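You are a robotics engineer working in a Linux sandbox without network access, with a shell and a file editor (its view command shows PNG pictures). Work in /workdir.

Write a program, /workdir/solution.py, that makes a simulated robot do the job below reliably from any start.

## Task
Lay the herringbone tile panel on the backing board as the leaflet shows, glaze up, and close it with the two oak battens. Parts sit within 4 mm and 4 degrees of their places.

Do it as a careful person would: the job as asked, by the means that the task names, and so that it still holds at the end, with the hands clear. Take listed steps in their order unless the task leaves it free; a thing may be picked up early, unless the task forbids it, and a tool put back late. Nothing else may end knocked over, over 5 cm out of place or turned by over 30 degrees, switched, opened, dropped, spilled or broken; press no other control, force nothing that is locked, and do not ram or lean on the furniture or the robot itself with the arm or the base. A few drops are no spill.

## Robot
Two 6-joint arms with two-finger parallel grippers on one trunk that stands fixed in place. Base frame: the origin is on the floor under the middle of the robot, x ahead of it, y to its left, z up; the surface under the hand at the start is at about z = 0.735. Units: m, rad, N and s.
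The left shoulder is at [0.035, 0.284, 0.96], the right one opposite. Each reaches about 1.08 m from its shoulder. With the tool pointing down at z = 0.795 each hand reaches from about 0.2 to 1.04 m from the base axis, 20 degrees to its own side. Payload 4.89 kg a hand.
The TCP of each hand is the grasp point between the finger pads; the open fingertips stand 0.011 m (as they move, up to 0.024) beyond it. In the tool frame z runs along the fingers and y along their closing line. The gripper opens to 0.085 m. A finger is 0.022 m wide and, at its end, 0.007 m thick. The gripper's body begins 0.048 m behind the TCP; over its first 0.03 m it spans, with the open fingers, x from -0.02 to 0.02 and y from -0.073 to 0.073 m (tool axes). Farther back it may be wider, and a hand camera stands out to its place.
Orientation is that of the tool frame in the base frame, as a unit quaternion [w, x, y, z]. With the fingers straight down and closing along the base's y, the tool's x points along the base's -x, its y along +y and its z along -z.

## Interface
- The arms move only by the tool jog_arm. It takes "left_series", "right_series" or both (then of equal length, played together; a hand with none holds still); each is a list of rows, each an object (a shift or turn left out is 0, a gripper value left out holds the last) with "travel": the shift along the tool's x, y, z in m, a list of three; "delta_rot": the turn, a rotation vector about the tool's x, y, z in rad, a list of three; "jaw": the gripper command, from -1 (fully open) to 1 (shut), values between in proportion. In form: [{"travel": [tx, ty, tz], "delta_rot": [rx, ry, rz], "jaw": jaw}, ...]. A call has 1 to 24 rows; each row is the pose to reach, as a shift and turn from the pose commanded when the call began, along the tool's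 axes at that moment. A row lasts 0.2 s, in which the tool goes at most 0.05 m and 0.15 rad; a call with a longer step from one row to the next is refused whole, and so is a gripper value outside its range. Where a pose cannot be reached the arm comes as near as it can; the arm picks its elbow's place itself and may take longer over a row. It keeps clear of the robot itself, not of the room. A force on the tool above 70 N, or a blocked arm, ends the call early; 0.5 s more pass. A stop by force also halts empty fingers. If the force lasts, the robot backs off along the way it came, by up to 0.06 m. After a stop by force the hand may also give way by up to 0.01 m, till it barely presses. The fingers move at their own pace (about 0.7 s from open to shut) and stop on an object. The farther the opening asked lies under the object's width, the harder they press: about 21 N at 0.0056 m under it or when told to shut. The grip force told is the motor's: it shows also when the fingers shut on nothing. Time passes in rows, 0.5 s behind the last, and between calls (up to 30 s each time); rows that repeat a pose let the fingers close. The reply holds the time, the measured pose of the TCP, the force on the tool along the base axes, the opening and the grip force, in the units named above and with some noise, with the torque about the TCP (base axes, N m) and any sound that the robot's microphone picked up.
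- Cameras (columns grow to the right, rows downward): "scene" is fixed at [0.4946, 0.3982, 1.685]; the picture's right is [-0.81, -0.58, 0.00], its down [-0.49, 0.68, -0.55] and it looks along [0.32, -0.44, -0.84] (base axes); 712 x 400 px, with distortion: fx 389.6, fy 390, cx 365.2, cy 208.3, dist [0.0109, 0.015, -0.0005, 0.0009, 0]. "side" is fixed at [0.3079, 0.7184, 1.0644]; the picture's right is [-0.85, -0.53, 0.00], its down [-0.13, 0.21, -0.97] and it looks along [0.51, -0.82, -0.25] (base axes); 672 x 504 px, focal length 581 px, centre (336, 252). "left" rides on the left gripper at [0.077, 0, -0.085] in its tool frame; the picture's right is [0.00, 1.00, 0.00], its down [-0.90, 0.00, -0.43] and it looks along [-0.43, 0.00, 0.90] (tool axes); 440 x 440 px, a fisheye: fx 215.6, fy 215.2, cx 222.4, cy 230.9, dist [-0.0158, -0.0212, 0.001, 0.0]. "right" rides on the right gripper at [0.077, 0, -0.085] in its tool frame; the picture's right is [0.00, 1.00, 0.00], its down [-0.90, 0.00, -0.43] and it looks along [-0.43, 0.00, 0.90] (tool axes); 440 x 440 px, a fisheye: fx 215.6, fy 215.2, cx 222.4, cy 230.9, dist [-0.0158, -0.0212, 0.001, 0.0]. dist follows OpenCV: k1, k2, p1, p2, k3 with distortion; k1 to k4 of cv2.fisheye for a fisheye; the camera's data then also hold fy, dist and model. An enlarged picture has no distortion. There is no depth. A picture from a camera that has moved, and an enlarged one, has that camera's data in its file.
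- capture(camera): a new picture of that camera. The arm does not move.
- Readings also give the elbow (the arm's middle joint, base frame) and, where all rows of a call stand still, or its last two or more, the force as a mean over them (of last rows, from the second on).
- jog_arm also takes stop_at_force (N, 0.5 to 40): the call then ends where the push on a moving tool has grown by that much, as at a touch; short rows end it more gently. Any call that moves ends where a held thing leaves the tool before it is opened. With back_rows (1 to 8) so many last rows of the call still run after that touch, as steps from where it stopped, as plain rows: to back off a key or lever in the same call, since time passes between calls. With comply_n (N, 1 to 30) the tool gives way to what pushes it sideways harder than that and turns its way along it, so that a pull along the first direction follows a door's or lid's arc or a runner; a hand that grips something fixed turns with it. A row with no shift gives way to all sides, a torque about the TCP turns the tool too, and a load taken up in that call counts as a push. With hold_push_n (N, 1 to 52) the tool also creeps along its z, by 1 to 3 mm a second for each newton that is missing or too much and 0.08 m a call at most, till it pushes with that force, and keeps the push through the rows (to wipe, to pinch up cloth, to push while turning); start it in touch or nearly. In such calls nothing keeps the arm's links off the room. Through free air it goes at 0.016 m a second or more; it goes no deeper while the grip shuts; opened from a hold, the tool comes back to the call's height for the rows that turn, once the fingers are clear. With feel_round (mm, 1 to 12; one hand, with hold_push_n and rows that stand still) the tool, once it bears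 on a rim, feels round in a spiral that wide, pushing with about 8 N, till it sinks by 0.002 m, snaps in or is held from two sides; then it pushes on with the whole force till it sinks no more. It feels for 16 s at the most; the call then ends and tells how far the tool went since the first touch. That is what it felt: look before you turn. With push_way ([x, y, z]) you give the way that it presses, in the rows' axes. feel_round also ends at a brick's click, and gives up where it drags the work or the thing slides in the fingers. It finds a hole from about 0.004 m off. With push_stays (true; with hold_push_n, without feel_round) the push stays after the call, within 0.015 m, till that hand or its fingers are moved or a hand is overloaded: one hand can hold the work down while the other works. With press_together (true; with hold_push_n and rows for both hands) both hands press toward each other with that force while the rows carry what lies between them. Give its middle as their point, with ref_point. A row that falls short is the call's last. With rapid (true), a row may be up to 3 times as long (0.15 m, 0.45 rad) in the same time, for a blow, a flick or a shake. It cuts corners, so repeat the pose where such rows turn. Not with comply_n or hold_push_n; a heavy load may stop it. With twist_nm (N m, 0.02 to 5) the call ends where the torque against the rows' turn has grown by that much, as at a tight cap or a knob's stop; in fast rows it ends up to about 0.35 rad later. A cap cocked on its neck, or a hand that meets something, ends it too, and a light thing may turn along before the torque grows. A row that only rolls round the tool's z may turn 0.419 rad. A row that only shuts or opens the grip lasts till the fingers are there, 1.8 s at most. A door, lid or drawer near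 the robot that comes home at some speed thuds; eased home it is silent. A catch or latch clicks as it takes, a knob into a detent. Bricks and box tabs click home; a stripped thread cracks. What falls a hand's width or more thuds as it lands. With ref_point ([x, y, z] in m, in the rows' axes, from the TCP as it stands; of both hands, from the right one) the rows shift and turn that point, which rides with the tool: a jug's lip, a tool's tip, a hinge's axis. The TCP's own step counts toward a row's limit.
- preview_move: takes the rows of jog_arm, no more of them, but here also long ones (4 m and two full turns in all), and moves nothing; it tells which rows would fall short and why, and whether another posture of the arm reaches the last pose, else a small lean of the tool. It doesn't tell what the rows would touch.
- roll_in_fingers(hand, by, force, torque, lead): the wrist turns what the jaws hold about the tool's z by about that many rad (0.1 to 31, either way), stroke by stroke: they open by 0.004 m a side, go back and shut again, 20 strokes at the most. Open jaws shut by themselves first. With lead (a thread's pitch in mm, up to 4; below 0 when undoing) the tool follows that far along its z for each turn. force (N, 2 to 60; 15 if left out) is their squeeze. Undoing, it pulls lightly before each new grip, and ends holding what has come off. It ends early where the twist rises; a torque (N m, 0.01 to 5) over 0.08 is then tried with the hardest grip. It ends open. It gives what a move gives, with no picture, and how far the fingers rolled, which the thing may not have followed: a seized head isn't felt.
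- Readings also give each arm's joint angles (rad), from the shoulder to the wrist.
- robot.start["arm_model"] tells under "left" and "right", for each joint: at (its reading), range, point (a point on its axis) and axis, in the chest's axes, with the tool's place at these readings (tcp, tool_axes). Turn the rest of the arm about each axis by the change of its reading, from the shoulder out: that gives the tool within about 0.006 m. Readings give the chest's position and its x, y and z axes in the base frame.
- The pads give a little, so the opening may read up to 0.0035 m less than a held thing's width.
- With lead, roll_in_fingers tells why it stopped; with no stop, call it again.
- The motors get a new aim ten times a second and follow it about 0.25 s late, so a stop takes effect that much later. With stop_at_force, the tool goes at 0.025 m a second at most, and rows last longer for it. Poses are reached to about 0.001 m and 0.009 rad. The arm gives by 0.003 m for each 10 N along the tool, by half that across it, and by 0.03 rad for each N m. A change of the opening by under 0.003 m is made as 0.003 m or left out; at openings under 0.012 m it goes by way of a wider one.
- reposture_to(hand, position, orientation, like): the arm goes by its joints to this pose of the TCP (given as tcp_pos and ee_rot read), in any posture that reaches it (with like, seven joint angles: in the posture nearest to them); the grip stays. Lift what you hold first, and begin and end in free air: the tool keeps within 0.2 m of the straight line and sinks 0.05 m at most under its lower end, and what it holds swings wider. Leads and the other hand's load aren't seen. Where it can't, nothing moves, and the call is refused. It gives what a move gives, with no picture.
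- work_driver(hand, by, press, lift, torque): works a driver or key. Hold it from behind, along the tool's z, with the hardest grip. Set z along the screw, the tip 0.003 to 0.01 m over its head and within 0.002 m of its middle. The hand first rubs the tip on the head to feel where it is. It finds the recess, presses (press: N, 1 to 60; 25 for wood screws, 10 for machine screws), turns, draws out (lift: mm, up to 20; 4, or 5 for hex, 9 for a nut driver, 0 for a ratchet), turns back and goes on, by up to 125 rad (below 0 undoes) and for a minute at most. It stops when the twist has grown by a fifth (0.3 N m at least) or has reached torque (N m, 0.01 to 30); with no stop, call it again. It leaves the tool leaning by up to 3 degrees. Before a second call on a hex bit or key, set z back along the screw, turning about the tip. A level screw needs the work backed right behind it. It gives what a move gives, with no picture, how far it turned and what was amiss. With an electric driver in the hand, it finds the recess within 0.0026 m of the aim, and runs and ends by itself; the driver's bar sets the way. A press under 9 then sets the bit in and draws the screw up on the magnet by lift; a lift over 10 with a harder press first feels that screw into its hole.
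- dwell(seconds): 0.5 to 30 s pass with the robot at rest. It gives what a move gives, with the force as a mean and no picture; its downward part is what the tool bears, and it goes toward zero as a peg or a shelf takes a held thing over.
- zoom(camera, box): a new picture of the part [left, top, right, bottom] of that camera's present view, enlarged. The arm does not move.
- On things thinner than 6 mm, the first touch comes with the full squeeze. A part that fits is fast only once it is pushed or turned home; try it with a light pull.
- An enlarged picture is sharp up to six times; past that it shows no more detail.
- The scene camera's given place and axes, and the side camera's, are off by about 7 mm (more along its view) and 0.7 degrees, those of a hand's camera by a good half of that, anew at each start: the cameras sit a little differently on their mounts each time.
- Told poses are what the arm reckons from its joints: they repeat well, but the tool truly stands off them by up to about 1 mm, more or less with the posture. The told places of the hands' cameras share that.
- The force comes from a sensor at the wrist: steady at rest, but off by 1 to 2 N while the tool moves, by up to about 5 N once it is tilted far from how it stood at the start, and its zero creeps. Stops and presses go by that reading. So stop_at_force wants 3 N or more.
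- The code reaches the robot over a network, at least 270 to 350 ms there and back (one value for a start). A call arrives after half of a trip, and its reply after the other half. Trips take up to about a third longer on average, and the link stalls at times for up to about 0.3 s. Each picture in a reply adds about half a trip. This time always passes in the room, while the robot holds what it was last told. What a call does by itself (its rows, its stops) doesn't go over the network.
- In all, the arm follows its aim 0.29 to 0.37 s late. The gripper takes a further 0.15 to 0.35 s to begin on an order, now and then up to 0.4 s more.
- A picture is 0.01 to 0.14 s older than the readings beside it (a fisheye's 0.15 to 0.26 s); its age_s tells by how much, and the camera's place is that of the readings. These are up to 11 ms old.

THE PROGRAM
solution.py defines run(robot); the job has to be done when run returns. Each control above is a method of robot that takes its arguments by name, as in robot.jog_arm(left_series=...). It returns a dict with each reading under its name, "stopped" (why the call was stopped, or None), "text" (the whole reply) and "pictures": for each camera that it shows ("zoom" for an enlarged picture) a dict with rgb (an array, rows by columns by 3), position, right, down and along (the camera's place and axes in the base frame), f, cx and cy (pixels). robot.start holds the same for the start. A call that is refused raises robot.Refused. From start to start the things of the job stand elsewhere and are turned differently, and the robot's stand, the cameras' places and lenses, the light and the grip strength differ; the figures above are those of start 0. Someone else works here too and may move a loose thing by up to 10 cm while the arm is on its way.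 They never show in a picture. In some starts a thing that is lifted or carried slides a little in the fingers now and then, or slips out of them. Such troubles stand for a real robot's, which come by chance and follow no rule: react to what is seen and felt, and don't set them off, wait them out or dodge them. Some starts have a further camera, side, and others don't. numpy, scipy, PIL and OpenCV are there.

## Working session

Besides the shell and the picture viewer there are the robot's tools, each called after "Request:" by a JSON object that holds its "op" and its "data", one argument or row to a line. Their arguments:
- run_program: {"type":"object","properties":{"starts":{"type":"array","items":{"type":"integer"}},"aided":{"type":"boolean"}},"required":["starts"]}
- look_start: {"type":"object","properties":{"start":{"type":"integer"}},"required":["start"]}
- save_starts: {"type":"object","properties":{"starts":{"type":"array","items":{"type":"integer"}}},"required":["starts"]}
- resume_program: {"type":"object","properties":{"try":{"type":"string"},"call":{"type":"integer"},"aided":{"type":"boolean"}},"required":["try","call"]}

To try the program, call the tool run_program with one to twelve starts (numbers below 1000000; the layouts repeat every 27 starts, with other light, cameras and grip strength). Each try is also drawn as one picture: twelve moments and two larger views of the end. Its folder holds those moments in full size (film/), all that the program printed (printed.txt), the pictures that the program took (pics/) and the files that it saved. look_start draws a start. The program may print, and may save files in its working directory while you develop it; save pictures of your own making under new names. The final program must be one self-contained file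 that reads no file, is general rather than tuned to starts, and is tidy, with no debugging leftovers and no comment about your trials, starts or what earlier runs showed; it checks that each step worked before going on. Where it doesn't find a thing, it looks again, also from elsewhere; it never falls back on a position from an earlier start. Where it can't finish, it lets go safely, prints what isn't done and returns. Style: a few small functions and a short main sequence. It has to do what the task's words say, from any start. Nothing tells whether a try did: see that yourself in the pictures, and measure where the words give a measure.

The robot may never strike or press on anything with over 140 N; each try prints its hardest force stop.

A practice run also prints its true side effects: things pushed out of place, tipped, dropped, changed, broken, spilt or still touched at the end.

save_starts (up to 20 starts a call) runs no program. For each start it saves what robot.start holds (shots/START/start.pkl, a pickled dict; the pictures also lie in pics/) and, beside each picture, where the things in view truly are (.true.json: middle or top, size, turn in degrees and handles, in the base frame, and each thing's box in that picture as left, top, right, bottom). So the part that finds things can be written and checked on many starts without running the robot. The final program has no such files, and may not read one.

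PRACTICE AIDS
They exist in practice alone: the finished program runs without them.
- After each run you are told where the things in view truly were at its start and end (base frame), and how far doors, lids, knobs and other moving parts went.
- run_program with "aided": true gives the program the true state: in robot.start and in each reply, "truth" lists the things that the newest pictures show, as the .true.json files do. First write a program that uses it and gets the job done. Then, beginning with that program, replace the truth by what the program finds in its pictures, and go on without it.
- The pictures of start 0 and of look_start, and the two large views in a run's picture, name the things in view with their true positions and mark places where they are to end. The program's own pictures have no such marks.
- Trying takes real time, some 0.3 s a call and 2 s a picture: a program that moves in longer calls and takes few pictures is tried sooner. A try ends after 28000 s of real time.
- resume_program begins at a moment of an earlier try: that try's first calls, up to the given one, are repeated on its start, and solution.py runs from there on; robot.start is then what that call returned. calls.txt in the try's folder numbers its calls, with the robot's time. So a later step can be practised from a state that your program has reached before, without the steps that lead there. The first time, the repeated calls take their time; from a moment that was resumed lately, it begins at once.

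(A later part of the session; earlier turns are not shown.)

```bash
cd /workdir; cat src/b_vision.py
```

```text
# ---------------------------------------------------------------- vision

class View:
    """A picture of a hand's fisheye camera, to be read at points of the room."""

    def __init__(self, picture, tcp, tool, gap, mount):
        self.picture, self.tcp, self.tool, self.gap = picture, tcp, tool, gap
        self.rgb = picture["rgb"].astype(np.float32)
        self.remount(mount)

    def remount(self, mount):
        """Correct the camera's told place by a shift and a turn along its own axes."""
        told = np.array([self.picture[axis] for axis in ("right", "down", "along")])
        self.eye = self.picture["position"] + mount[:3] @ told
        self.axes = Rotation.from_rotvec(mount[3:]).as_matrix() @ told

    def hidden(self, rays):
        """Which rays meet the gripper's own fingers or body."""
        eye, rays = (self.eye - self.tcp) @ self.tool, rays @ self.tool
        tip, hit = 0.026 - 0.013 * (self.gap / 0.085) ** 3, False
        for x in 0.014, 0, -0.013:
            share = (x - eye[0]) / np.minimum(rays[..., 0], -1e-6)
            y, z = abs(eye[1] + share * rays[..., 1]) - self.gap / 2, eye[2] + share * rays[..., 2]
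            inner = -0.002 - np.maximum(0, -0.024 - z)
            outer = 0.013 + 2.5 * np.maximum(0, tip - 0.025 - z)
            hit = hit | (share < 1) & ((z < -0.046) | (z < tip) & (y > inner) & (y < outer))
        return hit

    def sample(self, points):
        """The colours of a grid of points, and which of them are in sight."""
        pic, rays = self.picture, points - self.eye
        right, down, along = np.moveaxis(rays @ self.axes.T, -1, 0)
        radius = np.hypot(right, down) + 1e-9
        angle = np.arctan2(radius, along)
        gain = angle * np.polyval([*pic["dist"][::-1], 1], angle ** 2) / radius
        u, v = pic["f"] * gain * right + pic["cx"] - 0.5, pic["fy"] * gain * down + pic["cy"] - 0.5
        seen = (angle < 1.02) & (np.minimum(u, v) > 2) & (np.maximum(u, v) < len(self.rgb) - 3)
        rgb = cv2.remap(self.rgb, np.float32(u), np.float32(v), cv2.INTER_CUBIC)
        return np.maximum(rgb, 5), seen & ~self.hidden(rays)

    def from_above(self, middle, half, z, pixel):
        """A square of the plane at height z: its points, their tones, and which are in sight."""
        steps = np.arange(-round(half / pixel), round(half / pixel) + 1) * pixel
        xy = grid(steps + middle[0], steps + middle[1])
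        rgb, seen = self.sample(np.dstack([xy, np.full(xy.shape[:2], z)]))
        return xy, tones(rgb), seen

    def face(self, part, rim=0.005):
        """The tones that are in sight on a part's top, and their share of it."""
        xs, ys = (np.arange(rim - side / 2, side / 2 - rim, 0.002) for side in part.box[3:])
        rgb, seen = self.sample(part.points(grid(xs, ys)))
        return tones(rgb)[seen], seen.mean()


def tones(rgb):
    """Brightness, redness and blueness, as logarithms."""
    red, green, blue = np.moveaxis(np.log(rgb), -1, 0)
    return np.stack([green, red - green, blue - green], -1)


def outline_score(lines, w, h):
    """How clearly an upright box, 2 w by 2 h pixels, shows all its sides round each pixel."""
    upright, level = cv2.blur(lines.clip(0), (1, 2 * h - 3)), cv2.blur((-lines).clip(0), (2 * w - 3, 1))
    sides = [np.roll(upright, w, 1), np.roll(upright, -w, 1), np.roll(level, h, 0), np.roll(level, -h, 0)]
    return 0.7 * np.minimum.reduce(sides) + 0.075 * sum(sides)


def find_outlines(view, middle, half, z, sizes, least, pixel=0.0015):
    """Boxes of the given sizes that show an edge on all four sides."""
    xy, tone, seen = view.from_above(middle, half + np.hypot(*max(sizes)) / 2, z, pixel)
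    image, n = np.float32(tone * [1, 2, 2]), len(xy)
    seen = cv2.erode(np.uint8(seen), np.ones((3, 3)))
    best, yaws = np.zeros((2, len(sizes), n, n), np.float32)
    for degrees in range(0, 90, 3):
        spin = cv2.getRotationMatrix2D(((n - 1) / 2, (n - 1) / 2), degrees, 1)
        turned = cv2.warpAffine(image, spin, (n, n))
        dx = np.linalg.norm(cv2.blur(cv2.Sobel(turned, -1, 1, 0), (1, 5)), axis=-1)
        dy = np.linalg.norm(cv2.blur(cv2.Sobel(turned, -1, 0, 1), (5, 1)), axis=-1)
        lines = np.tanh(dx - dy) * cv2.warpAffine(seen, spin, (n, n), flags=cv2.INTER_NEAREST)
        for i, size in enumerate(sizes):
            for quarter in range(len(set(size))):
                score = outline_score(lines, *(round(side / 2 / pixel) for side in np.roll(size, quarter)))
                score = cv2.warpAffine(score, spin, (n, n), flags=cv2.WARP_INVERSE_MAP | cv2.INTER_LINEAR)
                better = score > best[i]
                best[i][better], yaws[i][better] = score[better], np.radians(degrees + 90 * quarter)
    peaks = (best == ndimage.maximum_filter(best, (1, 11, 11))) & (best > least) & (apart(xy, middle) < half)
    return [boxes(xy[row, column], yaws[i, row, column], *sizes[i]) for i, row, column in np.argwhere(peaks)]


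def find_holes(view, middle, half, z):
    """The middles of small dark round spots."""
    xy, tone, seen = view.from_above(middle, half, z, 0.001)
    light = cv2.GaussianBlur(np.float32(tone[..., 0]), (0, 0), 0.8)
    dark = cv2.morphologyEx(light, cv2.MORPH_BLACKHAT, cv2.getStructuringElement(cv2.MORPH_ELLIPSE, (13, 13)))
    _, labels, stats, _ = cv2.connectedComponentsWithStats(np.uint8(dark > 0.3), connectivity=4)
    spots = [labels == i for i, (_, _, w, h, area) in enumerate(stats) if max(w, h) < 14 and area > 25]
    return [xy[spot].mean(0) for spot in spots if seen[ndimage.binary_dilation(spot, iterations=2)].all()]


def guess_parts(view, middle, half, base, kinds=None, least=0.3):
    """What may be parts of these kinds, by their outlines, or battens, by their holes."""
    kinds = kinds or [place.kind for place in TILE_PLACES]
    outlines = find_outlines(view, middle, half, base + THICK, list({SIZES[kind] for kind in kinds}), least)
    guesses = [Part(kind[0], box, base) for box in outlines for kind in set(kinds) if SIZES[kind] == tuple(box[3:])]
    holes = find_holes(view, middle, half + 0.1, base + THICK)
    return guesses + [Part("oak", boxes((a + b) / 2, np.arctan2(*(b - a)[::-1]), *place.box[3:]), base)
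                      for i, a in enumerate(holes) for b in holes[:i]
                      for place in BATTEN_PLACES if abs(apart(a, b) / apart(*place.holes()) - 1) < 0.04]


def outline(part):
    """A part's edges, each as the side it faces, its distance from the middle, its depth below the top."""
    return [(side, part.box[3 + side % 2] / 2, 0) for side in range(4)]


def edge_rays(view, part, edge, reach):
    """Rays to the first clear change of colour near an edge, and how many were sought."""
    side, distance, below = edge
    span = part.box[4 - side % 2] / 2 - 0.003 - min(reach / 2, 0.003)
    count = int(np.clip(span / 0.004, 5, 20))
    outward = distance + np.arange(-reach - 0.003, reach + 0.003, 0.00025)
    strip = grid(outward, np.linspace(-span, span, 5 * count)) @ turn(side * np.pi / 2).T
    points = part.points(strip) - [0, 0, below]
    points, rgb, seen = (a.reshape(count, 5, *a.shape[1:]).mean(1) for a in (points, *view.sample(points)))
    change = ndimage.gaussian_filter1d(rgb, 2, axis=1, order=1)
    change = np.linalg.norm(2.5 * change - 1.5 * change.mean(-1, keepdims=True), axis=-1)
    found = []
    for line, strength, clear in zip(points, change, seen == 1):
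        inner = (strength * clear)[11:-11]
        peaks = (inner > strength[10:-12]) & (inner >= strength[12:-10]) & (inner > max(inner.max() / 2, 2.5))
        at = peaks.argmax() + 11
        if peaks.any() and clear[at - 8:at + 8].all():
            before, peak, after = strength[at - 1:at + 2]
            between = (before - after) / (2 * (before + after) - 4 * peak)
            found.append(line[at] + between * (line[at + 1] - line[at]))
    return np.reshape(found, (-1, 3)) - view.eye, count


def fit(view, part, likely, reaches, edges=None):
    """A part moved to where a picture shows its edges, and the share of each edge that it shows."""
    def misfit(change):
        middle, axes = part.moved(change * likely).frame()
        eye, ways = (view.eye - middle) @ axes, rays @ axes
        xy = eye[:2] - ways[:, :2] * ((eye[2] + below) / ways[:, 2])[:, None]
        return (xy * NORMALS[sides.astype(int)]).sum(1) - distances

    edges, change = edges or outline(part), np.zeros(6)
    for reach in reaches:
        found, counts = zip(*(edge_rays(view, part.moved(change * likely), edge, reach) for edge in edges))
        rays, which = np.concatenate(found), np.repeat(range(len(edges)), [len(rays) for rays in found])
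        sides, distances, below = np.array(edges)[which].T
        weights = rays[:, 2] ** 2 / (rays ** 2).sum(1) / max(0.0004, reach / 8)
        change = least_squares(lambda change: np.r_[weights * misfit(change), 0.3 * change],
                               change, bounds=(-4, 4), loss="cauchy", ftol=1e-4).x
    support = np.bincount(which[abs(misfit(change)) < 0.0013], minlength=len(edges)) / counts
    return part.moved(change * likely), support


def both_ways(support):
    """The support of the better side, along the axis that has less of it."""
    return min(support[::2].max(), support[1::2].max())


def colours_of(view, part, grey):
    """What a part's top may be made of; in a glare, both glazes look alike."""
    tone, share = view.face(part)
    if share < 0.6:
        return []
    (dull, green, _), (_, red, _), (bright, reddest, _) = np.percentile(tone - grey, [5, 50, 95], axis=0)
    looks = {"green": green < -0.05 and reddest < 0.03,
             "cream": green > -0.14 and reddest < 0.1 and dull > 0 and bright - dull < 0.4,
             "oak": red > 0.08 and dull < 0.15}
    return [colour for colour in looks if looks[colour]]


def shows_whole(part, support):
    """Whether enough of a part's edges are seen; oak stands out less from the table."""
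    if part.colour == "oak":
        return support[1::2].max() > 0.6 and support[::2].max() > 0.35
    return support.min() > 0.35 and support.mean() > 0.7


def confirm(view, guesses, grey, likely=LYING, reaches=(0.004, 0.002)):
    """The guesses that have the right colour and fit their edges, the clearest first."""
    found = []
    for guess in guesses:
        if guess.colour in colours_of(view, replace(guess, box=guess.box * [1, 1, 1, 0.85, 0.85]), grey):
            part, support = fit(view, guess, likely, reaches)
            if shows_whole(part, support) and colours_of(view, part, grey) == [part.colour]:
                found.append((support.mean(), part))
    return [part for _, part in sorted(found, key=lambda pair: -pair[0])]


def track(view, part, grey, starts=((0, 0, 0),)):
    """A known part, fitted from the best of several starts; no support if it has another colour."""
    fits = []
    for start in starts:
        fits.append(fit(view, part.moved(np.r_[start, 0, 0, 0]), LYING, (0.005, 0.003, 0.002)))
        if fits[-1][1].min() > 0.75:
            break
    seen, support = max(fits, key=lambda pair: pair[1].sum())
    return seen, support * (part.colour in (colours_of(view, seen, grey) or [part.colour]))


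def fit_board(view, board, likely=RESTING, reaches=(0.004, 0.002)):
    """The board, by the inner edges of its rails and the free edges of its floor, where these show."""
    edges = [(2, -CORNER[0], 0), (3, -CORNER[1], 0), (2, SLAB[3] / 2, THICK), (3, SLAB[4] / 2, THICK)]
    part, support = fit(view, Part("board", board), likely, reaches, edges)
    shown = [edge for edge, share in zip(edges, support) if share > 0.3]
    if 0 < len(shown) < len(edges):
        part, _ = fit(view, Part("board", board), likely, reaches, shown)
    return part.box if shown else board, support


def guess_board(view, middle, laid):
    """Where the board may be: its bare floor is bluer, its green tiles are greener than all round them."""
    def contrast(shade, area):
        inside, outside = (cv2.filter2D(seen * shade.clip(-0.3, 0.3), -1, mask / max(mask.sum(), 1))
                           / cv2.filter2D(seen * 1.0, -1, mask / max(mask.sum(), 1)).clip(0.6)
                           for mask in (area, ndimage.binary_dilation(area, iterations=4) & ~area))
        return (inside - outside) * area.sum()

    xy, tone, seen = view.from_above(middle, 0.4, (FLOOR + PANEL) / 2 if laid else FLOOR, 0.004)
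    light, red, blue = np.moveaxis(tone - np.median(tone[seen], 0), -1, 0)
    steps, guesses = np.arange(-52, 53) * 0.004, []
    for yaw in np.arange(-0.8, 0.81, 0.04):
        spots = boxes(grid(steps, steps) @ turn(yaw))
        bare = (clearance(spots, SLAB) < 0) & (clearance(spots, RAILS + [place.box for place in laid]) > 0)
        green = clearance(spots, [place.box for place in laid if place.colour == "green"]) < 0.001
        score = (contrast(blue * (light > -0.8), bare) + contrast(-red, green)) * (apart(xy, middle) < 0.2)
        guesses.append((score.max(), boxes(xy.reshape(-1, 2)[score.argmax()], yaw, *SLAB[3:])))
    return max(guesses, key=lambda pair: pair[0])[1]


def find_board(view, guess):
    """The board near a guess, or None."""
    board, support = fit_board(view, guess, LYING + [0, 0, 0, 0.004, 0, 0], (0.009, 0.005, 0.003))
    log('find_board', guess[:3] * 1000, board[:3] * 1000, support)  #D
    return board if both_ways(support) > 0.5 and np.sort(support)[1] > 0.4 else None


def find_mount(sightings, mount):
    """The camera's mounting with which the same parts, seen from several sides, coincide."""
    spots = np.array([part.box[:2] for _, part in sightings]).reshape(-1, 2)
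    same = (apart(spots[:, None], spots) < 0.02) * 1.0
    rays = [view.axes @ (part.frame()[0] - view.eye) for view, part in sightings]

    def scatter(mount):
        for view in {view for view, _ in sightings}:
            view.remount(mount)
        ways = [ray @ view.axes for ray, (view, _) in zip(rays, sightings)]
        xy = np.reshape([view.eye[:2] + way[:2] * (part.top - view.eye[2]) / way[2]
                         for way, (view, part) in zip(ways, sightings)], (-1, 2))
        means = same @ xy / same.sum(1, keepdims=True)
        return np.r_[(xy - means).ravel(), mount * np.repeat([0.05, 0.03], 3)]

    log('mount n', len(sightings))  #D
    return least_squares(scatter, mount, loss="soft_l1", f_scale=0.0005, x_scale="jac").x
```

```bash
cd /workdir; cat src/c_hand.py src/d_bench.py
```

```text
# ---------------------------------------------------------------- the arms

class Hand:
    """One arm. A pose is the fingertips' position, the yaw, and a lean about x and y."""
    TIP, OPEN = 0.024, 0.085

    def __init__(self, robot, side):
        self.robot, self.side = robot, side
        self.base = np.array(robot.start["arm_model"][side]["point"][0][:2])
        self.sign = np.sign(self.base[1])
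        self.mount, self.grey, self.lane = np.zeros(6), np.zeros(3), np.inf
        self.held, self.hold, self.aim = None, DEEP, np.zeros(6)
        self.read(robot.start)
        self.aim = self.pose

    def read(self, reply):
        self.gap, self.tcp = reply[self.side + "_finger_gap"], np.array(reply[self.side + "_tcp_pos"])
        self.tool = Rotation.from_quat(np.roll(reply[self.side + "_ee_rot"], -1)).as_matrix()
        lean = np.cross(self.tool[:, 2], [0, 0, 1]) / np.sinc(np.arccos(min(1, -self.tool[2, 2])) / np.pi)
        x, y, _ = Rotation.from_rotvec(-lean).apply(-self.tool[:, 0])
        yaw = self.aim[3] + wrap(np.arctan2(y, x) - self.aim[3], 2 * np.pi)
        self.pose = np.r_[self.tcp + self.TIP * self.tool[:, 2], yaw, lean[:2]]

    def reaches(self, xy, z=TRAVEL, lean=0.0, back=0.0, spare=0.0):
        """Whether the fingertips get to `back` before a point, leaning outward, with a bent elbow."""
        tool = 0.266 + back
        ahead = np.sqrt(np.maximum((apart(xy, self.base) - tool * np.sin(lean)) ** 2 - 0.134 ** 2, 0))
        above = z + tool * np.cos(lean) - 0.96
        return np.hypot(ahead - 0.1 * np.cos(lean), above - 0.1 * np.sin(lean)) < 0.80 - spare

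    def least_lean(self, xy, z, back=0.0):
        leans = np.r_[0, np.arange(0.1, 0.79, 0.02)]
        fits = self.reaches(xy, z, leans, back)
        return leans[fits.argmax() if fits.any() else -1]

    def bearing(self, xy):
        return np.arctan2(xy[1] - self.base[1], xy[0] - self.base[0])

    def stance(self, xy, z, yaw=None, lean=0.0, back=0.0):
        """The pose that points the fingers at a point from `back` away."""
        outward = turn(self.bearing(xy))[:, 0]
        return np.r_[xy[:2] - back * np.sin(lean) * outward, z + back * np.cos(lean),
                     self.bearing(xy) if yaw is None else yaw, lean * outward[1], -lean * outward[0]]

    def tool_frame(self, pose):
        spin = Rotation.from_rotvec([*pose[4:], 0]) * Rotation.from_rotvec([0, 0, pose[3]])
        axes = spin.as_matrix() * [-1, 1, -1]
        return pose[:3] - self.TIP * axes[:, 2], axes

    def move(self, goal, gap=None, step=0.04, feel=None):
        """Go straight to a pose. Returns whether something stopped the hand on the way."""
        way = goal - self.aim
        count = int(max(np.linalg.norm(way[:3]) / step, (abs(way[3]) + np.hypot(*way[4:])) / 0.14)) + 1
        path = self.aim + np.linspace(0, 1, count + 1)[1:, None] * way
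        options = {"stop_at_force": feel} if feel else {}
        for leg in np.split(path, range(24, count, 24)):
            origin, axes = self.tool_frame(self.aim)
            rows = [{"travel": ((tcp - origin) @ axes).tolist(),
                     "delta_rot": Rotation.from_matrix(axes.T @ tool).as_rotvec().tolist()}
                    for tcp, tool in map(self.tool_frame, leg)]
            if gap is not None:
                rows[0]["jaw"] = 1 - 2 * min(gap / self.OPEN, 1)
            reply = self.robot.jog_arm(**{self.side + "_series": rows}, **options)
            self.read(reply)
            trace(self, leg[-1], gap, feel, reply)  #D
            self.aim = self.pose if reply["stopped"] else leg[-1]
            if self.held and self.gap < self.held.box[4] - 0.006:
                self.held = None
                raise Mishap("the part slipped out of the fingers")
            if reply["stopped"]:
                return True
        return False

    def to_height(self, z, **options):
        return self.move(np.r_[self.aim[:2], z, self.aim[3:]], **options)

    def lower(self, z, expected, feel=4):
        """Go down gently to z or to a touch. Returns whether the hand got as low as expected."""
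        for _ in range(2):
            self.to_height(z, step=0.0025, feel=feel)
            if self.pose[2] < expected:
                return True
        return False

    def rise(self, z=TRAVEL):
        if self.aim[2] < z - 0.004:
            self.to_height(z)

    def grip(self, gap):
        self.move(self.aim, gap)

    def travel(self, goal, gap=None):
        """Go to a pose above the parts, keeping to the lane in front of the leaflet."""
        self.rise()
        near, far = sorted([self.aim, goal], key=lambda pose: pose[0])
        roundabout = far[0] > self.lane + 0.08 and abs(near[1] - far[1]) > 0.06
        for stop in [np.r_[min(near[0], self.lane), far[1:]]] * int(roundabout) + [goal] * 3:
            if self.move(stop, gap):
                raise Mishap("the hand was stopped on its way")
            miss = self.pose - stop
            self.aim = stop + 0.6 * miss
            if stop is goal and abs(miss[:3]).max() < 0.0015 and abs(miss[3:]).max() < 0.01:
                break
        if gap is not None and abs(self.gap - gap) > 0.002:
            self.grip(gap)

    def lift(self):
        """Raise the held part clear of the panel and of where it lay."""
        self.rise(max(TRAVEL + self.hold - DEEP + 0.005 * (self.held.colour == "oak"), self.aim[2] + 0.015))

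    def bring(self, goal, held=np.zeros(3)):
        """Take the held part, whose box in the hand's frame is given, level to a box."""
        yaw = self.aim[3] + wrap(goal[2] - self.aim[3], np.pi)
        x, y, yaw = to_world(np.r_[goal[:2], yaw if abs(yaw) < 2 else wrap(yaw, np.pi)], to_local(held, np.zeros(3)))
        self.travel(np.array([x, y, self.aim[2], yaw, 0, 0]))

    def look(self):
        """A picture; the sides of a held part count as in sight."""
        picture = self.robot.capture(camera=self.side)["pictures"][self.side]
        record(self, picture)  #D
        return View(picture, self.tcp, self.tool, self.gap + (0.014 if self.held else 0), self.mount)

    def look_at(self, xy, back, yaw=None):
        """A picture of a point on the table, with the open fingers `back` away from it."""
        z = TABLE + THICK
        self.travel(self.stance(xy, z, yaw, self.least_lean(xy, z, back), back), self.OPEN)
        return self.look()

    def park(self):
        pose = np.array([0.5, 0.48 * self.sign, 0.95, 0, 0, 0])
        if apart(self.aim, pose) > 0.01:
            self.rise(TRAVEL + 0.04)
            self.travel(pose)


# ---------------------------------------------------------------- what lies where, and what can go where

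class Bench:
    """The board, the loose parts and the places that are filled, as last seen."""

    def __init__(self, board):
        self.board, self.leaflet = board, to_world(board, LEAFLET)
        self.loose, self.laid, self.shunned, self.ground = [], [], [], None

    def where(self, place, inward=0.0):
        return to_world(self.board, place.box + [inward, inward, 0, 0, 0])

    def missing(self):
        wanted = Counter(place.kind for place in PLACES if place not in self.laid)
        return wanted - Counter(part.kind for part in self.loose)

    def level(self, box):
        """The height of what bears a part that lies flat there."""
        return FLOOR if clearance(boxes(box), self.board) < 0 else TABLE

    def above(self, z, without=None):
        """The boxes of the board and of the loose parts that rise above a height."""
        built = to_world(self.board, RAILS + PEGS + [place.box for place in self.laid])
        fixed = [self.board] if z < FLOOR else list(built) if z < PANEL else []
        return fixed + [part.box for part in self.loose if part is not without and part.top > z]

    def obstacles(self, z, without=None):
        return self.above(z + 0.002, without) + [self.leaflet]

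    def on_table(self, spots):
        """Whether boxes lie within the ground that the board and the parts took up at first."""
        return self.ground.find_simplex(spots[..., :2]) >= 0

    def mark_ground(self):
        self.ground = Delaunay(np.r_[corners(self.board), [part.box[:2] for part in self.loose]])

    def notice(self, view, grey, middle, half):
        """Take in the loose parts that a picture shows near a point, and return them."""
        known, self.loose = self.loose, []
        near = [part for part in known if apart(part.box, middle) < half]
        tracked = [track(view, part, grey) for part in near if part.flat]
        levels = [TABLE, FLOOR] if clearance(boxes(middle), self.board) < half else [TABLE]
        guesses = [guess for base in levels for guess in guess_parts(view, middle, half, base)
                   if base == self.level(guess.box) and self.has_room(guess)]
        for part in confirm(view, guesses, grey) + [pair[0] for pair in tracked if shows_whole(*pair)]:
            if part.base == self.level(part.box) and self.has_room(part):
                self.loose.append(part)
        seen = list(self.loose)
        self.loose += [part for part in known if (part.flat or part not in near)
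                       and clearance(part.box, [new.box for new in seen]) > -0.005]
        if self.ground and self.missing():
            seen += self.notice_fallen(view, grey, middle, half, [part for part in near if not part.flat])
        return seen

    def notice_fallen(self, view, grey, middle, half, guesses):
        """Take in missing parts that lean, lie on something else or have rolled over."""
        for base in np.arange(TABLE, PANEL + 0.005, 0.008):
            guesses += guess_parts(view, middle, half, base, list(self.missing()), 0.2)
        wood = to_world(self.board, RAILS + [place.box for place in self.laid if place.colour == "oak"])
        guesses, seen = [guess for guess in guesses if guess.kind in self.missing()
                         and (guess.colour != "oak" or clearance(boxes(guess.box), wood) > 0.008)], []
        for part in confirm(view, guesses, grey, FALLEN, (0.008, 0.004, 0.002)):
            if abs(part.base - self.level(part.box)) < 0.0045:
                part = Part(part.colour, part.box, self.level(part.box))
            if part.base >= self.level(part.box) and part.kind in self.missing() and self.has_room(part):
                log('FALLEN', part.kind, part.box[:3] * 1000, '%.4f' % part.base, np.array(part.tilt) * 1000)  #D
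                self.loose.append(part)
                seen.append(part)
        return seen

    def has_room(self, part):
        """Whether nothing else is known to be where a part seems to be."""
        return clearance(part.box, self.above(part.top - 0.006)) > -0.005

    def forget(self, part):
        self.loose = [other for other in self.loose if other is not part]

    def grasp(self, part):
        """The yaw of the hand that leaves most room beside the fingers, and that room."""
        yaws = wrap(part.box[2] + np.arange(0, 3, part.period), np.pi)
        others = self.obstacles(part.base if part.flat else part.base + SHALLOW + 0.002, part)
        rooms = clearance(with_fingers(boxes(part.box, yaws, *part.box[3:])), others)
        best = np.argmax(np.minimum(rooms, 0.012) - 0.001 * abs(yaws))
        return yaws[best], rooms[best]

    def slides_home(self, spots, place, part, graze=0.0005):
        """Whether tiles at these spots of the board have a free way to a place."""
        shares = np.linspace(0.2, 1, 5).reshape(5, *[1] * spots.ndim)
        way = self.where(place) + shares * (spots - self.where(place)) * [1, 1, 0, 0, 0]
        return clearance(way, self.obstacles(FLOOR, part)).min(0) > -graze

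    def landing(self, hand, part, place):
        """Where a hand can set a tile down beside its place; the last one is let into its gap."""
        offsets = grid(np.r_[2:20, 20:100:4], np.arange(2, 20)).reshape(-1, 2) / 1000
        yaws = place.box[2] + np.arange(0, 3, place.period)
        local = boxes(place.box[:2] - offsets, yaws[:, None], *place.box[3:]).reshape(-1, 5)
        spots, others = to_world(self.board, local), self.obstacles(FLOOR, part)
        room = clearance(spots, others)
        if place is not TILE_PLACES[-1]:
            room = np.minimum(room, clearance(with_fingers(spots), others) - 0.002)
        usable = (room > 0.0028) & hand.reaches(spots) & (abs(local[:, :2]) < CORNER).all(1)
        usable &= self.slides_home(spots, place, part)
        score = np.where(usable, np.minimum(room, 0.005) - 0.1 * apart(local, place.box), -1)
        return Part(part.colour, spots[score.argmax()]) if usable.any() else None

    def push_spot(self, box, axis, widest, part):
        """The ground for the widest spread of the fingers behind a tile's outer side, in the board's frame."""
        depth, side = np.ptp(corners(box), axis=0)[[axis, 1 - axis]]
        spreads, shifts = np.meshgrid(np.arange(0.014, widest, 0.01), np.arange(-0.011, 0.012, 0.001))
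        xy = box[:2] - NORMALS[axis] * (depth / 2 + 0.014) + shifts[..., None] * NORMALS[1 - axis]
        spots = boxes(xy, axis * np.pi / 2, 0.022, spreads)
        usable = clearance(to_world(self.board, spots), self.obstacles(FLOOR, part)) > 0.002
        usable &= abs(shifts) + spreads / 2 < side / 2 - 0.003
        return spots[usable][(spreads - 4 * abs(shifts))[usable].argmax()] if usable.any() else None

    def free_spot(self, part, hands, liking):
        """The best liked spot of the table, clear of everything, that these hands reach."""
        low, high = self.ground.min_bound, self.ground.max_bound
        xy = grid(*(np.arange(low[i], high[i], 0.01) for i in range(2))).reshape(-1, 2)
        spots = boxes(xy, np.array([[0], [np.pi / 2]]), *part.box[3:]).reshape(-1, 5)
        spots = spots[self.on_table(spots) & np.all([hand.reaches(spots, spare=0.008) for hand in hands], 0)]
        others = self.obstacles(TABLE, part) + self.shunned
        room = np.minimum(clearance(spots, others), clearance(with_fingers(spots), others) - 0.002)
        score = np.where(room > 0.006, np.minimum(room, 0.02) + 0.03 * liking(spots), -1)
        return Part(part.colour, spots[score.argmax()], TABLE) if (score > -1).any() else None

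    def drag_goal(self, hand, part):
        """The nearest spot to which a part can be slid in a straight line and then be gripped."""
        lengths, angles = np.arange(0.005, 0.26, 0.005), np.radians(np.arange(0, 360, 10))
        xy = part.box[:2] + lengths[:, None, None] * np.c_[np.cos(angles), np.sin(angles)]
        spots, others = boxes(xy, *part.box[2:]), self.obstacles(self.level(part.box), part)
        free = [clearance(spots, other) > min(0.005, clearance(part.box, other) - 0.0005) for other in others]
        room = np.max([clearance(with_fingers(spots + [0, 0, yaw, 0, 0]), others)
                       for yaw in np.arange(0, 3, part.period)], 0)
        borne = clearance(boxes(xy), self.board) < -0.01 if part.base == FLOOR else self.on_table(spots)
        good = np.logical_and.accumulate(np.all(free, 0)) & borne & (room > 0.009) & hand.reaches(xy, spare=0.008)
        cost = np.where(good, lengths[:, None] - 2 * np.minimum(clearance(spots, others), 0.02), 1)
        return spots.reshape(-1, 5)[cost.argmin()] if good.any() else None
```

```bash
cd /workdir; cat src/e_job.py; cat src/dev.py src/tail.py
```

```text
# ---------------------------------------------------------------- the work

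class Fitter:
    """The robot at its bench."""

    def __init__(self, robot):
        self.hands = [Hand(robot, "right"), Hand(robot, "left")]
        self.hand, self.bench = self.hands[0], None

    def use(self, hand):
        for other in self.hands:
            if other is not hand:
                other.park()
        self.hand = hand
        return hand

    def nearest_hand(self, xy):
        return min(self.hands, key=lambda hand: apart(hand.base, xy))

    # looking

    def locate_board(self, last, laid=()):
        for shift in (0, 0), (-0.04, -0.14), (-0.02, 0.14), (0.04, -0.04), (-0.11, 0.04):
            middle = last[:2] + shift
            hand = self.use(self.hand if self.hand.reaches(middle, lean=0.4) else self.nearest_hand(middle))
            view = hand.look_at(middle, 0.18, 0)
            board = find_board(view, last) if self.bench else None
            if board is None:
                board = find_board(view, guess_board(view, middle, laid))
            if board is not None:
                return board
        raise Stuck("the backing board was not found")

    def survey(self, hand, shift=0.0):
        """Pictures of the hand's side of the table, each with the point that it looks at."""
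        self.use(hand)
        spots = [self.bench.board[:2] + [x + shift / 2, hand.sign * (y + shift)] for x, y, _, _ in SURVEY]
        return [(hand.look_at(spot, back, -hand.sign * yaw), spot) for spot, (_, _, back, yaw) in zip(spots, SURVEY)]

    def calibrate(self, hand, views):
        """True up a hand's camera: its colours by the board's floor, its mounting by the parts."""
        hand.grey = np.median(views[0][0].face(Part("board", self.bench.board, FLOOR - THICK), 0.04)[0], 0)
        guesses = [guess_parts(view, spot, 0.22, TABLE) for view, spot in views]
        for _ in range(2):
            sightings = [(view, part) for (view, _), parts in zip(views, guesses)
                         for part in confirm(view, parts, hand.grey, reaches=(0.005, 0.002))]
            hand.mount = find_mount(sightings, hand.mount)
            for view, _ in views:
                view.remount(hand.mount)
        self.bench.board = fit_board(views[0][0], self.bench.board, LYING, (0.009, 0.005, 0.003))[0]
        log('calibrated', hand.side, hand.mount * 1000, self.bench.board[:3] * 1000)  #D

    def take_stock(self):
        """Find the board and the parts."""
        self.bench = bench = Bench(self.locate_board(np.array([0.85, -0.05])))
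        for hand in self.hands:
            hand.lane = bench.board[0] + 0.03
            views = self.survey(hand)
            self.calibrate(hand, views)
            for view, spot in views:
                bench.notice(view, hand.grey, spot, 0.22)
        if not bench.loose:
            raise Stuck("no parts were found")
        bench.mark_ground()
        log('STOCK', bench.board[:3] * 1000, bench.missing(), len(bench.loose))  #D
        DEV['stock'] = (bench.board.copy(), [(p.colour, p.box.copy()) for p in bench.loose])  #D

    def search(self, kind, shift):
        """Look over the board and the table until a part of this kind is seen."""
        log('SEARCH', kind, shift)  #D
        for hand in sorted(self.hands, key=lambda hand: hand is not self.hand):
            for view, spot in self.survey(hand, shift):
                self.bench.notice(view, hand.grey, spot, 0.22)
            if any(part.kind == kind for part in self.bench.loose):
                return

    def find_again(self, hand, part, yaw=None):
        """Look at a part from close by, and return it as it lies now."""
        for back in 0.11 if part.colour == "oak" else 0.08, 0.14:
            view = self.use(hand).look_at(part.box[:2], back + part.base - TABLE, yaw)
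            for new in self.bench.notice(view, hand.grey, part.box[:2], 0.13):
                turned = abs(wrap(new.box[2] - part.box[2], part.period))
                if new.kind == part.kind and apart(new.box, part.box) < 0.01 and turned < 0.2:
                    log('found', new.kind, (new.box - part.box)[:2] * 1000, back)  #D
                    return new
        self.bench.forget(part)
        raise Mishap("the part is not where it was")

    def measure(self, hand, part, place):
        """The box of a tile near its place, in the board's frame."""
        bench = self.bench
        starts = list(product((0, 0.006, -0.006), (0, 0.005, -0.005), (0, 0.08, -0.08)))
        for back, yaw in (0.11, 0), (0.15, 0.7), (0.15, -0.7):
            view = hand.look_at(part.box[:2], back, hand.bearing(part.box) + yaw)
            board, board_support = fit_board(view, bench.board, RESTING, (0.005, 0.002))
            seen, support = track(view, part, hand.grey, starts)
            local = to_local(board, seen.box)
            outer = (NORMALS @ turn(local[2]).T).sum(1) < 0
            log('board', board[:3] * 1000, board_support, 'part moved', (seen.box - part.box)[:3] * 1000, support, colours_of(view, seen, hand.grey))  #D
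            if both_ways(board_support) > 0.45 and support[outer].min() > 0.55:
                bench.board, part.box = board, seen.box
                local[2] = place.box[2] + wrap(local[2] - place.box[2], place.period)
                log('OFF', place.kind, (local - place.box)[:3] * 1000, true_off(part, place))  #D
                return local
        bench.forget(part)
        raise Mishap("the tile or the board is not where it should be")

    def in_hand(self, hand, view):
        """The held part as a picture shows it, in the hand's frame, or None."""
        held = hand.held
        part = Part(held.colour, boxes(hand.pose, hand.pose[3], *held.box[3:]), hand.pose[2] - hand.hold)
        seen, support = fit(view, part, HELD, (0.01, 0.004, 0.002), outline(part)[1:])
        if part.colour == "oak":
            hole = part.holes()[0]
            shifts = [to_local(np.r_[hole, part.box[2]], xy) for xy in find_holes(view, hole, 0.04, part.top)]
            shifts = [shift for shift in shifts if abs(shift[1]) < 0.004]
            log('hole', np.array(shifts) * 1000, 'edges', to_local(part.box, seen.box)[:3] * 1000, (seen.base - part.base) * 1000)  #D
            support[1] = len(shifts) == 1
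            seen = part.moved(np.r_[shifts[0], np.zeros(4)]) if support[1] else seen
        log('held', to_local(part.box, seen.box)[:3] * 1000, 'rise %.1f pitch %.3f' % ((seen.base - part.base) * 1000, seen.tilt[0]), support)  #D
        local = replace(seen, box=to_local(part.box, seen.box), base=seen.base - hand.pose[2])
        return local if support[1] > 0.5 else None

    # handling

    def grip(self, hand, part, hold):
        """Grip a part by its sides, with the fingertips `hold` above its underside."""
        part = self.find_again(hand, part, self.bench.grasp(part)[0])
        yaw, room = self.bench.grasp(part)
        if room < 0.0035:
            raise Mishap("there is no room for the fingers")
        hand.hold = hold if part.flat else SHALLOW
        yaw, z = hand.aim[3] + wrap(yaw - hand.aim[3], np.pi), part.base + hand.hold
        hand.travel(hand.stance(part.box, max(TRAVEL, part.top + 0.015), yaw), part.box[4] + min(room, 0.016))
        if not hand.lower(z, z + (0.003 if part.flat else 0.006)):
            raise Mishap("the fingers met something")
        hand.grip(0)
        self.bench.forget(part)
        if abs(hand.gap - part.box[4] + 0.001) > 0.003:
            hand.grip(hand.gap + 0.006)
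            raise Mishap("the fingers did not get the part")
        hand.held = part

    def line_up(self, hand, goal):
        """Bring the held part over a goal by sight. Returns how far it hangs below the fingertips."""
        hand.bring(goal.box)
        if hand.held.colour == "oak":
            return hand.hold + 0.004
        view = hand.look()
        held, box = self.in_hand(hand, view), goal.box
        if held is None and goal.base == TABLE:
            return hand.hold + 0.008
        if held is None:
            raise Mishap("the part has shifted in the fingers")
        if goal.base == FLOOR:
            box = to_world(fit_board(view, self.bench.board)[0], to_local(self.bench.board, box))
        hand.bring(box, held.box)
        return abs(held.tilt[0]) * held.box[3] / 2 - held.base

    def release(self, hand, goal):
        hand.held = None
        hand.grip(hand.gap + 0.005)
        self.bench.loose.append(goal)
        hand.rise()

    def put(self, hand, goal):
        """Set the held part down. Held by its upper half, it is let go with the fingers above the panel."""
        for _ in range(3):
            hand.lift()
            down = goal.base + self.line_up(hand, goal)
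            above_panel = hand.hold == SHALLOW and goal.base == FLOOR
            if hand.lower(*((PANEL + 0.001, PANEL + 0.004) if above_panel else (down - 0.005, down + 0.007))):
                return self.release(hand, goal)
        if goal.base == TABLE:
            self.bench.shunned.append(goal.box)
        raise Mishap("the part does not go down")

    def carry(self, hand, part, goal, hold=DEEP):
        log('CARRY', hand.side, part.kind, part.box[:3] * 1000, '->', goal.box[:3] * 1000, goal.base)  #D
        self.grip(hand, part, hold)
        self.put(hand, goal)

    def spot_nearby(self, hand, margin=0.0):
        """A free spot for the held part, with a margin on both of its sides."""
        wide = replace(hand.held, box=hand.held.box + [0, 0, 0, 0, 2 * margin])
        spot = self.bench.free_spot(wide, [hand], lambda spots: -apart(spots, hand.pose))
        if spot is None:
            raise Stuck("there is no room to put a part down")
        return replace(spot, box=np.r_[spot.box[:3], hand.held.box[3:]])

    def roll_over(self, hand):
        """Tip the held batten over one edge, so that it drops onto its next side."""
        spot = self.spot_nearby(hand, 0.1)
        log('ROLL', spot.box[:3] * 1000)  #D
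        hand.lift()
        hand.bring(spot.box)
        ahead = turn(spot.box[2])[:, 1]
        ahead *= np.sign(ahead @ (spot.box[:2] - hand.base))
        hand.travel(np.r_[hand.aim[:4], 0.92 * ahead[1], -0.92 * ahead[0]])
        if not hand.lower(TABLE + 0.008, TABLE + 0.02):
            self.bench.shunned.append(spot.box)
            raise Mishap("the batten does not go down")
        hand.to_height(hand.aim[2] + 0.003)
        hand.held = None
        hand.grip(hand.gap + 0.005)
        hand.move(hand.aim - np.r_[0.06 * hand.tool[:, 2], 0, 0, 0], step=0.005)
        self.bench.notice(hand.look_at(spot.box[:2], 0.13, hand.aim[3]), hand.grey, spot.box[:2], 0.13)

    def slide(self, hand, part, goal):
        """Press the shut fingers on a part and take it along to a goal."""
        lean = max(hand.least_lean(box, part.top) for box in (part.box, goal))
        twist = np.clip(wrap(goal[2] - part.box[2], part.period), -0.3, 0.3)
        start = hand.stance(part.box, part.top, lean=lean)
        if lean:
            start[:3] += 0.011 * np.r_[np.cos(lean) * turn(start[3])[:, 0], np.sin(lean)]
        hand.travel(start + [0, 0, 0.018, 0, 0, 0], 0)
        if not hand.lower(start[2] - 0.008, start[2] + 0.006) or hand.pose[2] < start[2] - 0.006:
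            self.bench.forget(part)
            raise Mishap("the fingers did not find the part's top")
        hand.to_height(hand.aim[2] - 0.0025)
        wanted = goal[:2] + turn(twist) @ (hand.pose[:2] - part.box[:2])
        end = np.r_[hand.aim[:2] + wanted - hand.pose[:2], hand.aim[2], hand.aim[3] + twist, turn(twist) @ hand.aim[4:]]
        hand.move(end, step=0.005, feel=15)
        part.box = np.r_[goal[:2] + hand.pose[:2] - wanted, part.box[2] + twist, part.box[3:]]
        hand.to_height(start[2] + 0.03)

    def drag(self, hand, part):
        """Slide a part that is out of reach or hemmed in to where it can be gripped."""
        log('DRAG', hand.side, part.kind, part.box[:3] * 1000)  #D
        part = self.find_again(hand, part)
        goal = self.bench.drag_goal(hand, part)
        if goal is not None:
            self.slide(hand, part, goal)
            self.bench.notice(hand.look_at(part.box[:2], 0.1), hand.grey, part.box[:2], 0.13)

    def nudge(self, hand, box, place, axis, inward, part=None):
        """Push a tile toward one rail with the fingers' narrow sides, which also squares it."""
        bench, z = self.bench, FLOOR + 0.008
        face = place.box[:2].copy()
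        face[axis] = corners(place.box)[:, axis].min()
        lean = hand.least_lean(to_world(bench.board, face), z)
        spot = bench.push_spot(box, axis, min(0.065, 0.008 / max(lean, 0.01)), part)
        log('NUDGE', hand.side, axis, None if spot is None else spot * 1000, lean)  #D
        if spot is None:
            return False
        start, way = to_world(bench.board, spot), np.r_[turn(bench.board[2])[:, axis], np.zeros(4)]
        stroke = face[axis] + inward - spot[axis] - spot[3] / 2
        yaw = hand.bearing(start) + wrap(start[2] - hand.bearing(start), np.pi)
        hand.travel(hand.stance(start, TRAVEL, yaw, lean), spot[4] - 0.014)
        if not hand.lower(z, z + 0.003):
            return False
        hand.move(hand.aim + stroke * way, step=0.001, feel=5 + 0.4 * len(bench.laid))
        hand.move(hand.aim - 0.003 * way)
        return True

    def slide_home(self, part, place):
        """Bring a tile into its place and a little toward the rails, which leaves room for what follows."""
        bench, home = self.bench, self.bench.where(place)
        for attempt in range(7):
            hand = self.use(self.hand if self.hand.reaches(home, lean=0.3) else self.nearest_hand(home))
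            box = self.measure(hand, part, place)
            sticks_out = (corners(place.box) - corners(box)).max(0) - 0.0005 - 0.00015 * attempt
            if sticks_out.max() < 0 and apart(box, place.box) < 0.0034 and abs(box[2] - place.box[2]) < 0.04:
                bench.forget(part)
                return bench.laid.append(place)
            axis = sticks_out.argmax()
            if attempt and 0 < sticks_out[axis] < 0.012 and self.nudge(hand, box, place, axis, 0.0015 + 0.0002 * attempt, part):
                box[[axis, 2]] = place.box[[axis, 2]]
                part.box = to_world(bench.board, box)
            else:
                self.slide(hand, part, bench.where(place, -0.003 if sticks_out[axis] > 0.025 else 0.002))
        raise Mishap("the tile does not slide home")

    def find_pegs(self, hand, held, place):
        """Lower the held batten at spots round its place until it goes onto its pegs."""
        shifts = grid(*[np.arange(-2, 3) * 0.0013] * 2).reshape(-1, 2)
        hand.lift()
        for shift in shifts[np.argsort(apart(shifts, np.array([-0.0002, -0.0001])))][:13]:
            hand.bring(to_world(self.bench.board, place.box + np.r_[shift - 0.0006, 0, 0, 0]), held.box)
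            if hand.lower(PANEL + 0.001, PANEL + 0.004, 8):
                return True
            hand.rise()
        return False

    def press_home(self, hand, batten):
        """Press on a batten beside each of its pegs until it lies level with the tiles."""
        for force in 12, 20, 30:
            heights = []
            for hole in batten.holes():
                hand.travel(hand.stance(0.75 * hole + 0.25 * batten.box[:2], TRAVEL + 0.005, hand.aim[3]), 0)
                hand.lower(PANEL - 0.006, PANEL + 0.002, force)
                heights.append(hand.pose[2] - PANEL)
            log('PRESSED', np.array(heights) * 1000)  #D
            if np.abs(heights).max() < 0.002:
                return
        self.bench.forget(batten)
        raise Mishap("the batten does not sit on its pegs")

    def peg_on(self, hand, part, place):
        """Fit a batten. If it won't go on, the tiles along it are pushed in."""
        bench = self.bench
        log('PEG', hand.side, part.kind, part.box[:3] * 1000)  #D
        bench.board = fit_board(self.use(hand).look_at(bench.where(place, 0.04)[:2], 0.13, 0), bench.board)[0]
        log('board', bench.board[:3] * 1000)  #D
        self.grip(hand, part, SHALLOW)
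        held = self.in_hand(hand, hand.look())
        if held is None:
            return self.roll_over(hand)
        if not self.find_pegs(hand, held, place):
            self.put(hand, self.spot_nearby(hand))
            for tile in TILE_PLACES:
                if clearance(tile.box, place.box) < 0.002:
                    axis = int(place is BATTEN_PLACES[0])
                    self.nudge(hand, tile.box - np.r_[0.004 * NORMALS[axis], 0, 0, 0], tile, axis, 0.0015)
            raise Mishap("the batten does not go onto its pegs")
        batten = Part("oak", bench.where(place))
        self.release(hand, batten)
        self.press_home(hand, batten)
        bench.forget(batten)
        bench.laid.append(place)

    # deciding

    def next_move(self, part, place):
        """The step that brings a part nearer to its place, with its cost, or None."""
        bench, home = self.bench, self.bench.where(place)
        if part.base == FLOOR and part.colour != "oak" and apart(part.box, home) < 0.12:
            if abs(wrap(part.box[2] - home[2], part.period)) < 0.15 and bench.slides_home(part.box, place, part, 0.003):
                return -1, lambda: self.slide_home(part, place)
        cost = 0.1 * part.box[0] - 5 * (part.base > TABLE)
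        pickers = [hand for hand in self.hands if hand.reaches(part.box) and bench.grasp(part)[1] > 0.005]
        if not pickers:
            hand = self.nearest_hand(part.box)
            return None if bench.drag_goal(hand, part) is None else (cost + 1.5, lambda: self.drag(hand, part))
        for hand in pickers if part.flat else []:
            if part.colour == "oak" and hand.reaches(home, TRAVEL + 0.017):
                return cost, lambda: self.peg_on(hand, part, place)
            if part.colour != "oak" and (goal := bench.landing(hand, part, place)):
                hold = SHALLOW if place is TILE_PLACES[-1] else DEEP
                return cost + apart(goal.box, home), lambda: self.carry(hand, part, goal, hold)
        spot = bench.free_spot(part, self.hands if part.flat else pickers[:1], lambda spots: -apart(spots, part.box))
        return spot and (cost + 1, lambda: self.carry(pickers[0], part, spot))

    def make_room(self, wanted):
        """Move the part that lies nearest to a hemmed-in one out of its way."""
        bench = self.bench
        log('ROOM', wanted.kind, wanted.box[:3] * 1000)  #D
        before = boxes(0.95 * wanted.box[:2] + 0.05 * self.nearest_hand(wanted.box).base)
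        others = [part for part in bench.loose if part is not wanted]
        for part in sorted(others, key=lambda part: clearance(before, part.box)):
            hand = self.nearest_hand(part.box)
            if hand.reaches(part.box) and bench.grasp(part)[1] > 0.005:
                spot = bench.free_spot(part, [hand], lambda spots: np.minimum(apart(spots, wanted.box), 0.4))
                if spot and apart(spot.box, part.box) > 0.05:
                    return self.carry(hand, part, spot)
            elif bench.drag_goal(hand, part) is not None:
                return self.drag(hand, part)
        raise Stuck("no way was found to fetch a part")

    def recover(self):
        """After a mishap, put down what is held and look again at the board and at where it happened."""
        hand, bench, spot = self.hand, self.bench, self.hand.pose[:2]
        if hand.held:
            self.put(hand, self.spot_nearby(hand))
        hand.rise(TRAVEL + 0.02)
        if clearance(boxes(spot), bench.board) < 0.1:
            bench.board = self.locate_board(bench.board, bench.laid)
        for yaw in 0, 1.2, -1.2:
            view = self.use(hand).look_at(spot, 0.15, hand.bearing(spot) + yaw)
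            bench.notice(view, hand.grey, spot, 0.16)
            if not bench.missing():
                break

    def lay(self, place):
        """Work on one place until its part sits in it."""
        bench, shifts, upset = self.bench, [0, 0.08, -0.12], False
        log('PLACE', PLACES.index(place), place.kind); snapshot(self, place)  #D
        for _ in range(30):
            try:
                if upset:
                    self.recover()
                upset, parts = False, [part for part in bench.loose if part.kind == place.kind]
                moves = [move for part in parts if (move := self.next_move(part, place))]
                if moves:
                    min(moves, key=lambda move: move[0])[1]()
                elif parts:
                    self.make_room(min(parts, key=lambda part: part.box[0]))
                elif shifts:
                    self.search(place.kind, shifts.pop(0))
                else:
                    raise Stuck("a part was not found")
            except Mishap as mishap:
                log('MISHAP', mishap)  #D
                upset = True
            if place in bench.laid:
                return
        raise Stuck("a part could not be brought to its place")

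    def let_go(self):
        """Set down whatever is still held and take both hands clear."""
        hand = self.hand
        if hand.held:
            hand.held = None
            hand.lower(TABLE + DEEP, PANEL + THICK)
            hand.grip(hand.gap + 0.005)
        hand.park()


def run(robot):
    fitter = Fitter(robot)
    try:
        fitter.take_stock()
        for place in PLACES[len(fitter.bench.laid):]:
            fitter.lay(place)
    except (Stuck, Mishap, robot.Refused) as reason:
        left = [place for place in PLACES if not fitter.bench or place not in fitter.bench.laid]
        print(f"Not done, as {reason}. Still to lay:", ", ".join("%s %d cm" % place.kind for place in left))
    fitter.let_go()


import pickle, time, traceback
np.set_printoptions(precision=1, suppress=True, linewidth=250)
PICS, DEV = [], dict(clock=0, truth=None, n=0, lines=[])
def log(*a):
    DEV['lines'].append(' '.join(str(x) for x in ('%6.1f c%d' % (DEV['clock'], DEV['n']), *a)))
def trace(h, goal, gap, feel, r):
    DEV['clock'] = r['clock']
    extra = [k + ':' + str(v)[:80] for k, v in r.items() if not k.startswith(('left', 'right', 'chest', 'text', 'truth', 'pictures', 'stopped', 'clock'))]
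    log('   mv', h.side[0], h.pose[:3] * 1000, 'err', (h.pose - goal) * 1000, 'yaw %.2f lean %.2f' % (goal[3], np.hypot(*goal[4:])), 'gap', gap and round(gap, 4), h.gap, 'f', h.robot.last[h.side + '_wrist_force'], 'q3 %.2f' % r[h.side + '_joint angles'][3], ('touch' if 'as much as was asked' in r['stopped'] else 'STOP ' + r['stopped']) if r['stopped'] else '', *extra)
def record(h, picture):
    p = dict(picture); p['rgb'] = cv2.imencode('.png', p['rgb'][..., ::-1])[1]
    PICS.append(dict(side=h.side, pic=p, tcp=h.tcp, tool=h.tool, gap=h.gap, mount=h.mount, grey=h.grey, clock=DEV['clock'], truth=DEV['truth'], call=DEV['n']))
    log('   pic', len(PICS) - 1)
class Spy:
    def __init__(s, robot): s._r = robot; s.start = robot.start; s.Refused = robot.Refused; DEV['truth0'] = robot.start.get('truth')
    def __getattr__(s, name):
        def call(**k):
            r = getattr(s._r, name)(**k); DEV['n'] += 1; s.last = r
            if 'truth' in r: DEV['truth'] = r['truth']
            return r
        return call
def dump():
    open('log.txt', 'w').write('\n'.join(DEV['lines']) + '\n')
    pickle.dump(dict(pics=PICS, truth0=DEV.get('truth0'), stock=DEV.get('stock'), snaps=DEV.get('snaps')), open('data.pkl', 'wb'))
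def true_off(part, place):
    T = [t for t in DEV['truth'] or [] if np.hypot(*(np.array(t['centre'][:2]) - part.box[:2])) < .015]
    return 'truth-seen %s tilt %s' % ((np.array(T[0]['centre'][:2]) - part.box[:2]) * 1000, T[0]['tilt']) if T else ''
def snapshot(f, place):
    b = f.bench
    DEV.setdefault('snaps', {})[PLACES.index(place)] = dict(call=DEV['n'], board=b.board.tolist(), leaflet=b.leaflet.tolist(), ground=b.ground.points.tolist(), laid=[PLACES.index(p) for p in b.laid],
        loose=[(p.colour, p.box.tolist(), float(p.base)) for p in b.loose], hand=f.hands.index(f.hand), hands=[(h.mount.tolist(), h.grey.tolist(), float(h.lane)) for h in f.hands])
def restore(f, s):
    f.bench = b = Bench(np.array(s['board'])); b.leaflet = np.array(s['leaflet']); b.ground = Delaunay(s['ground']); b.laid = [PLACES[i] for i in s['laid']]
    b.loose = [Part(c, np.array(x), z) for c, x, z in s['loose']]; f.hand = f.hands[s['hand']]
    for h, (m, g, l) in zip(f.hands, s['hands']): h.mount, h.grey, h.lane = np.array(m), np.array(g), l
real_run = run
def run(robot):
    try: real_run(Spy(robot))
    except Exception: log(traceback.format_exc()); print(traceback.format_exc())
    print(Counter(l.split('MISHAP')[1] for l in DEV['lines'] if 'MISHAP' in l))
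    dump()
```

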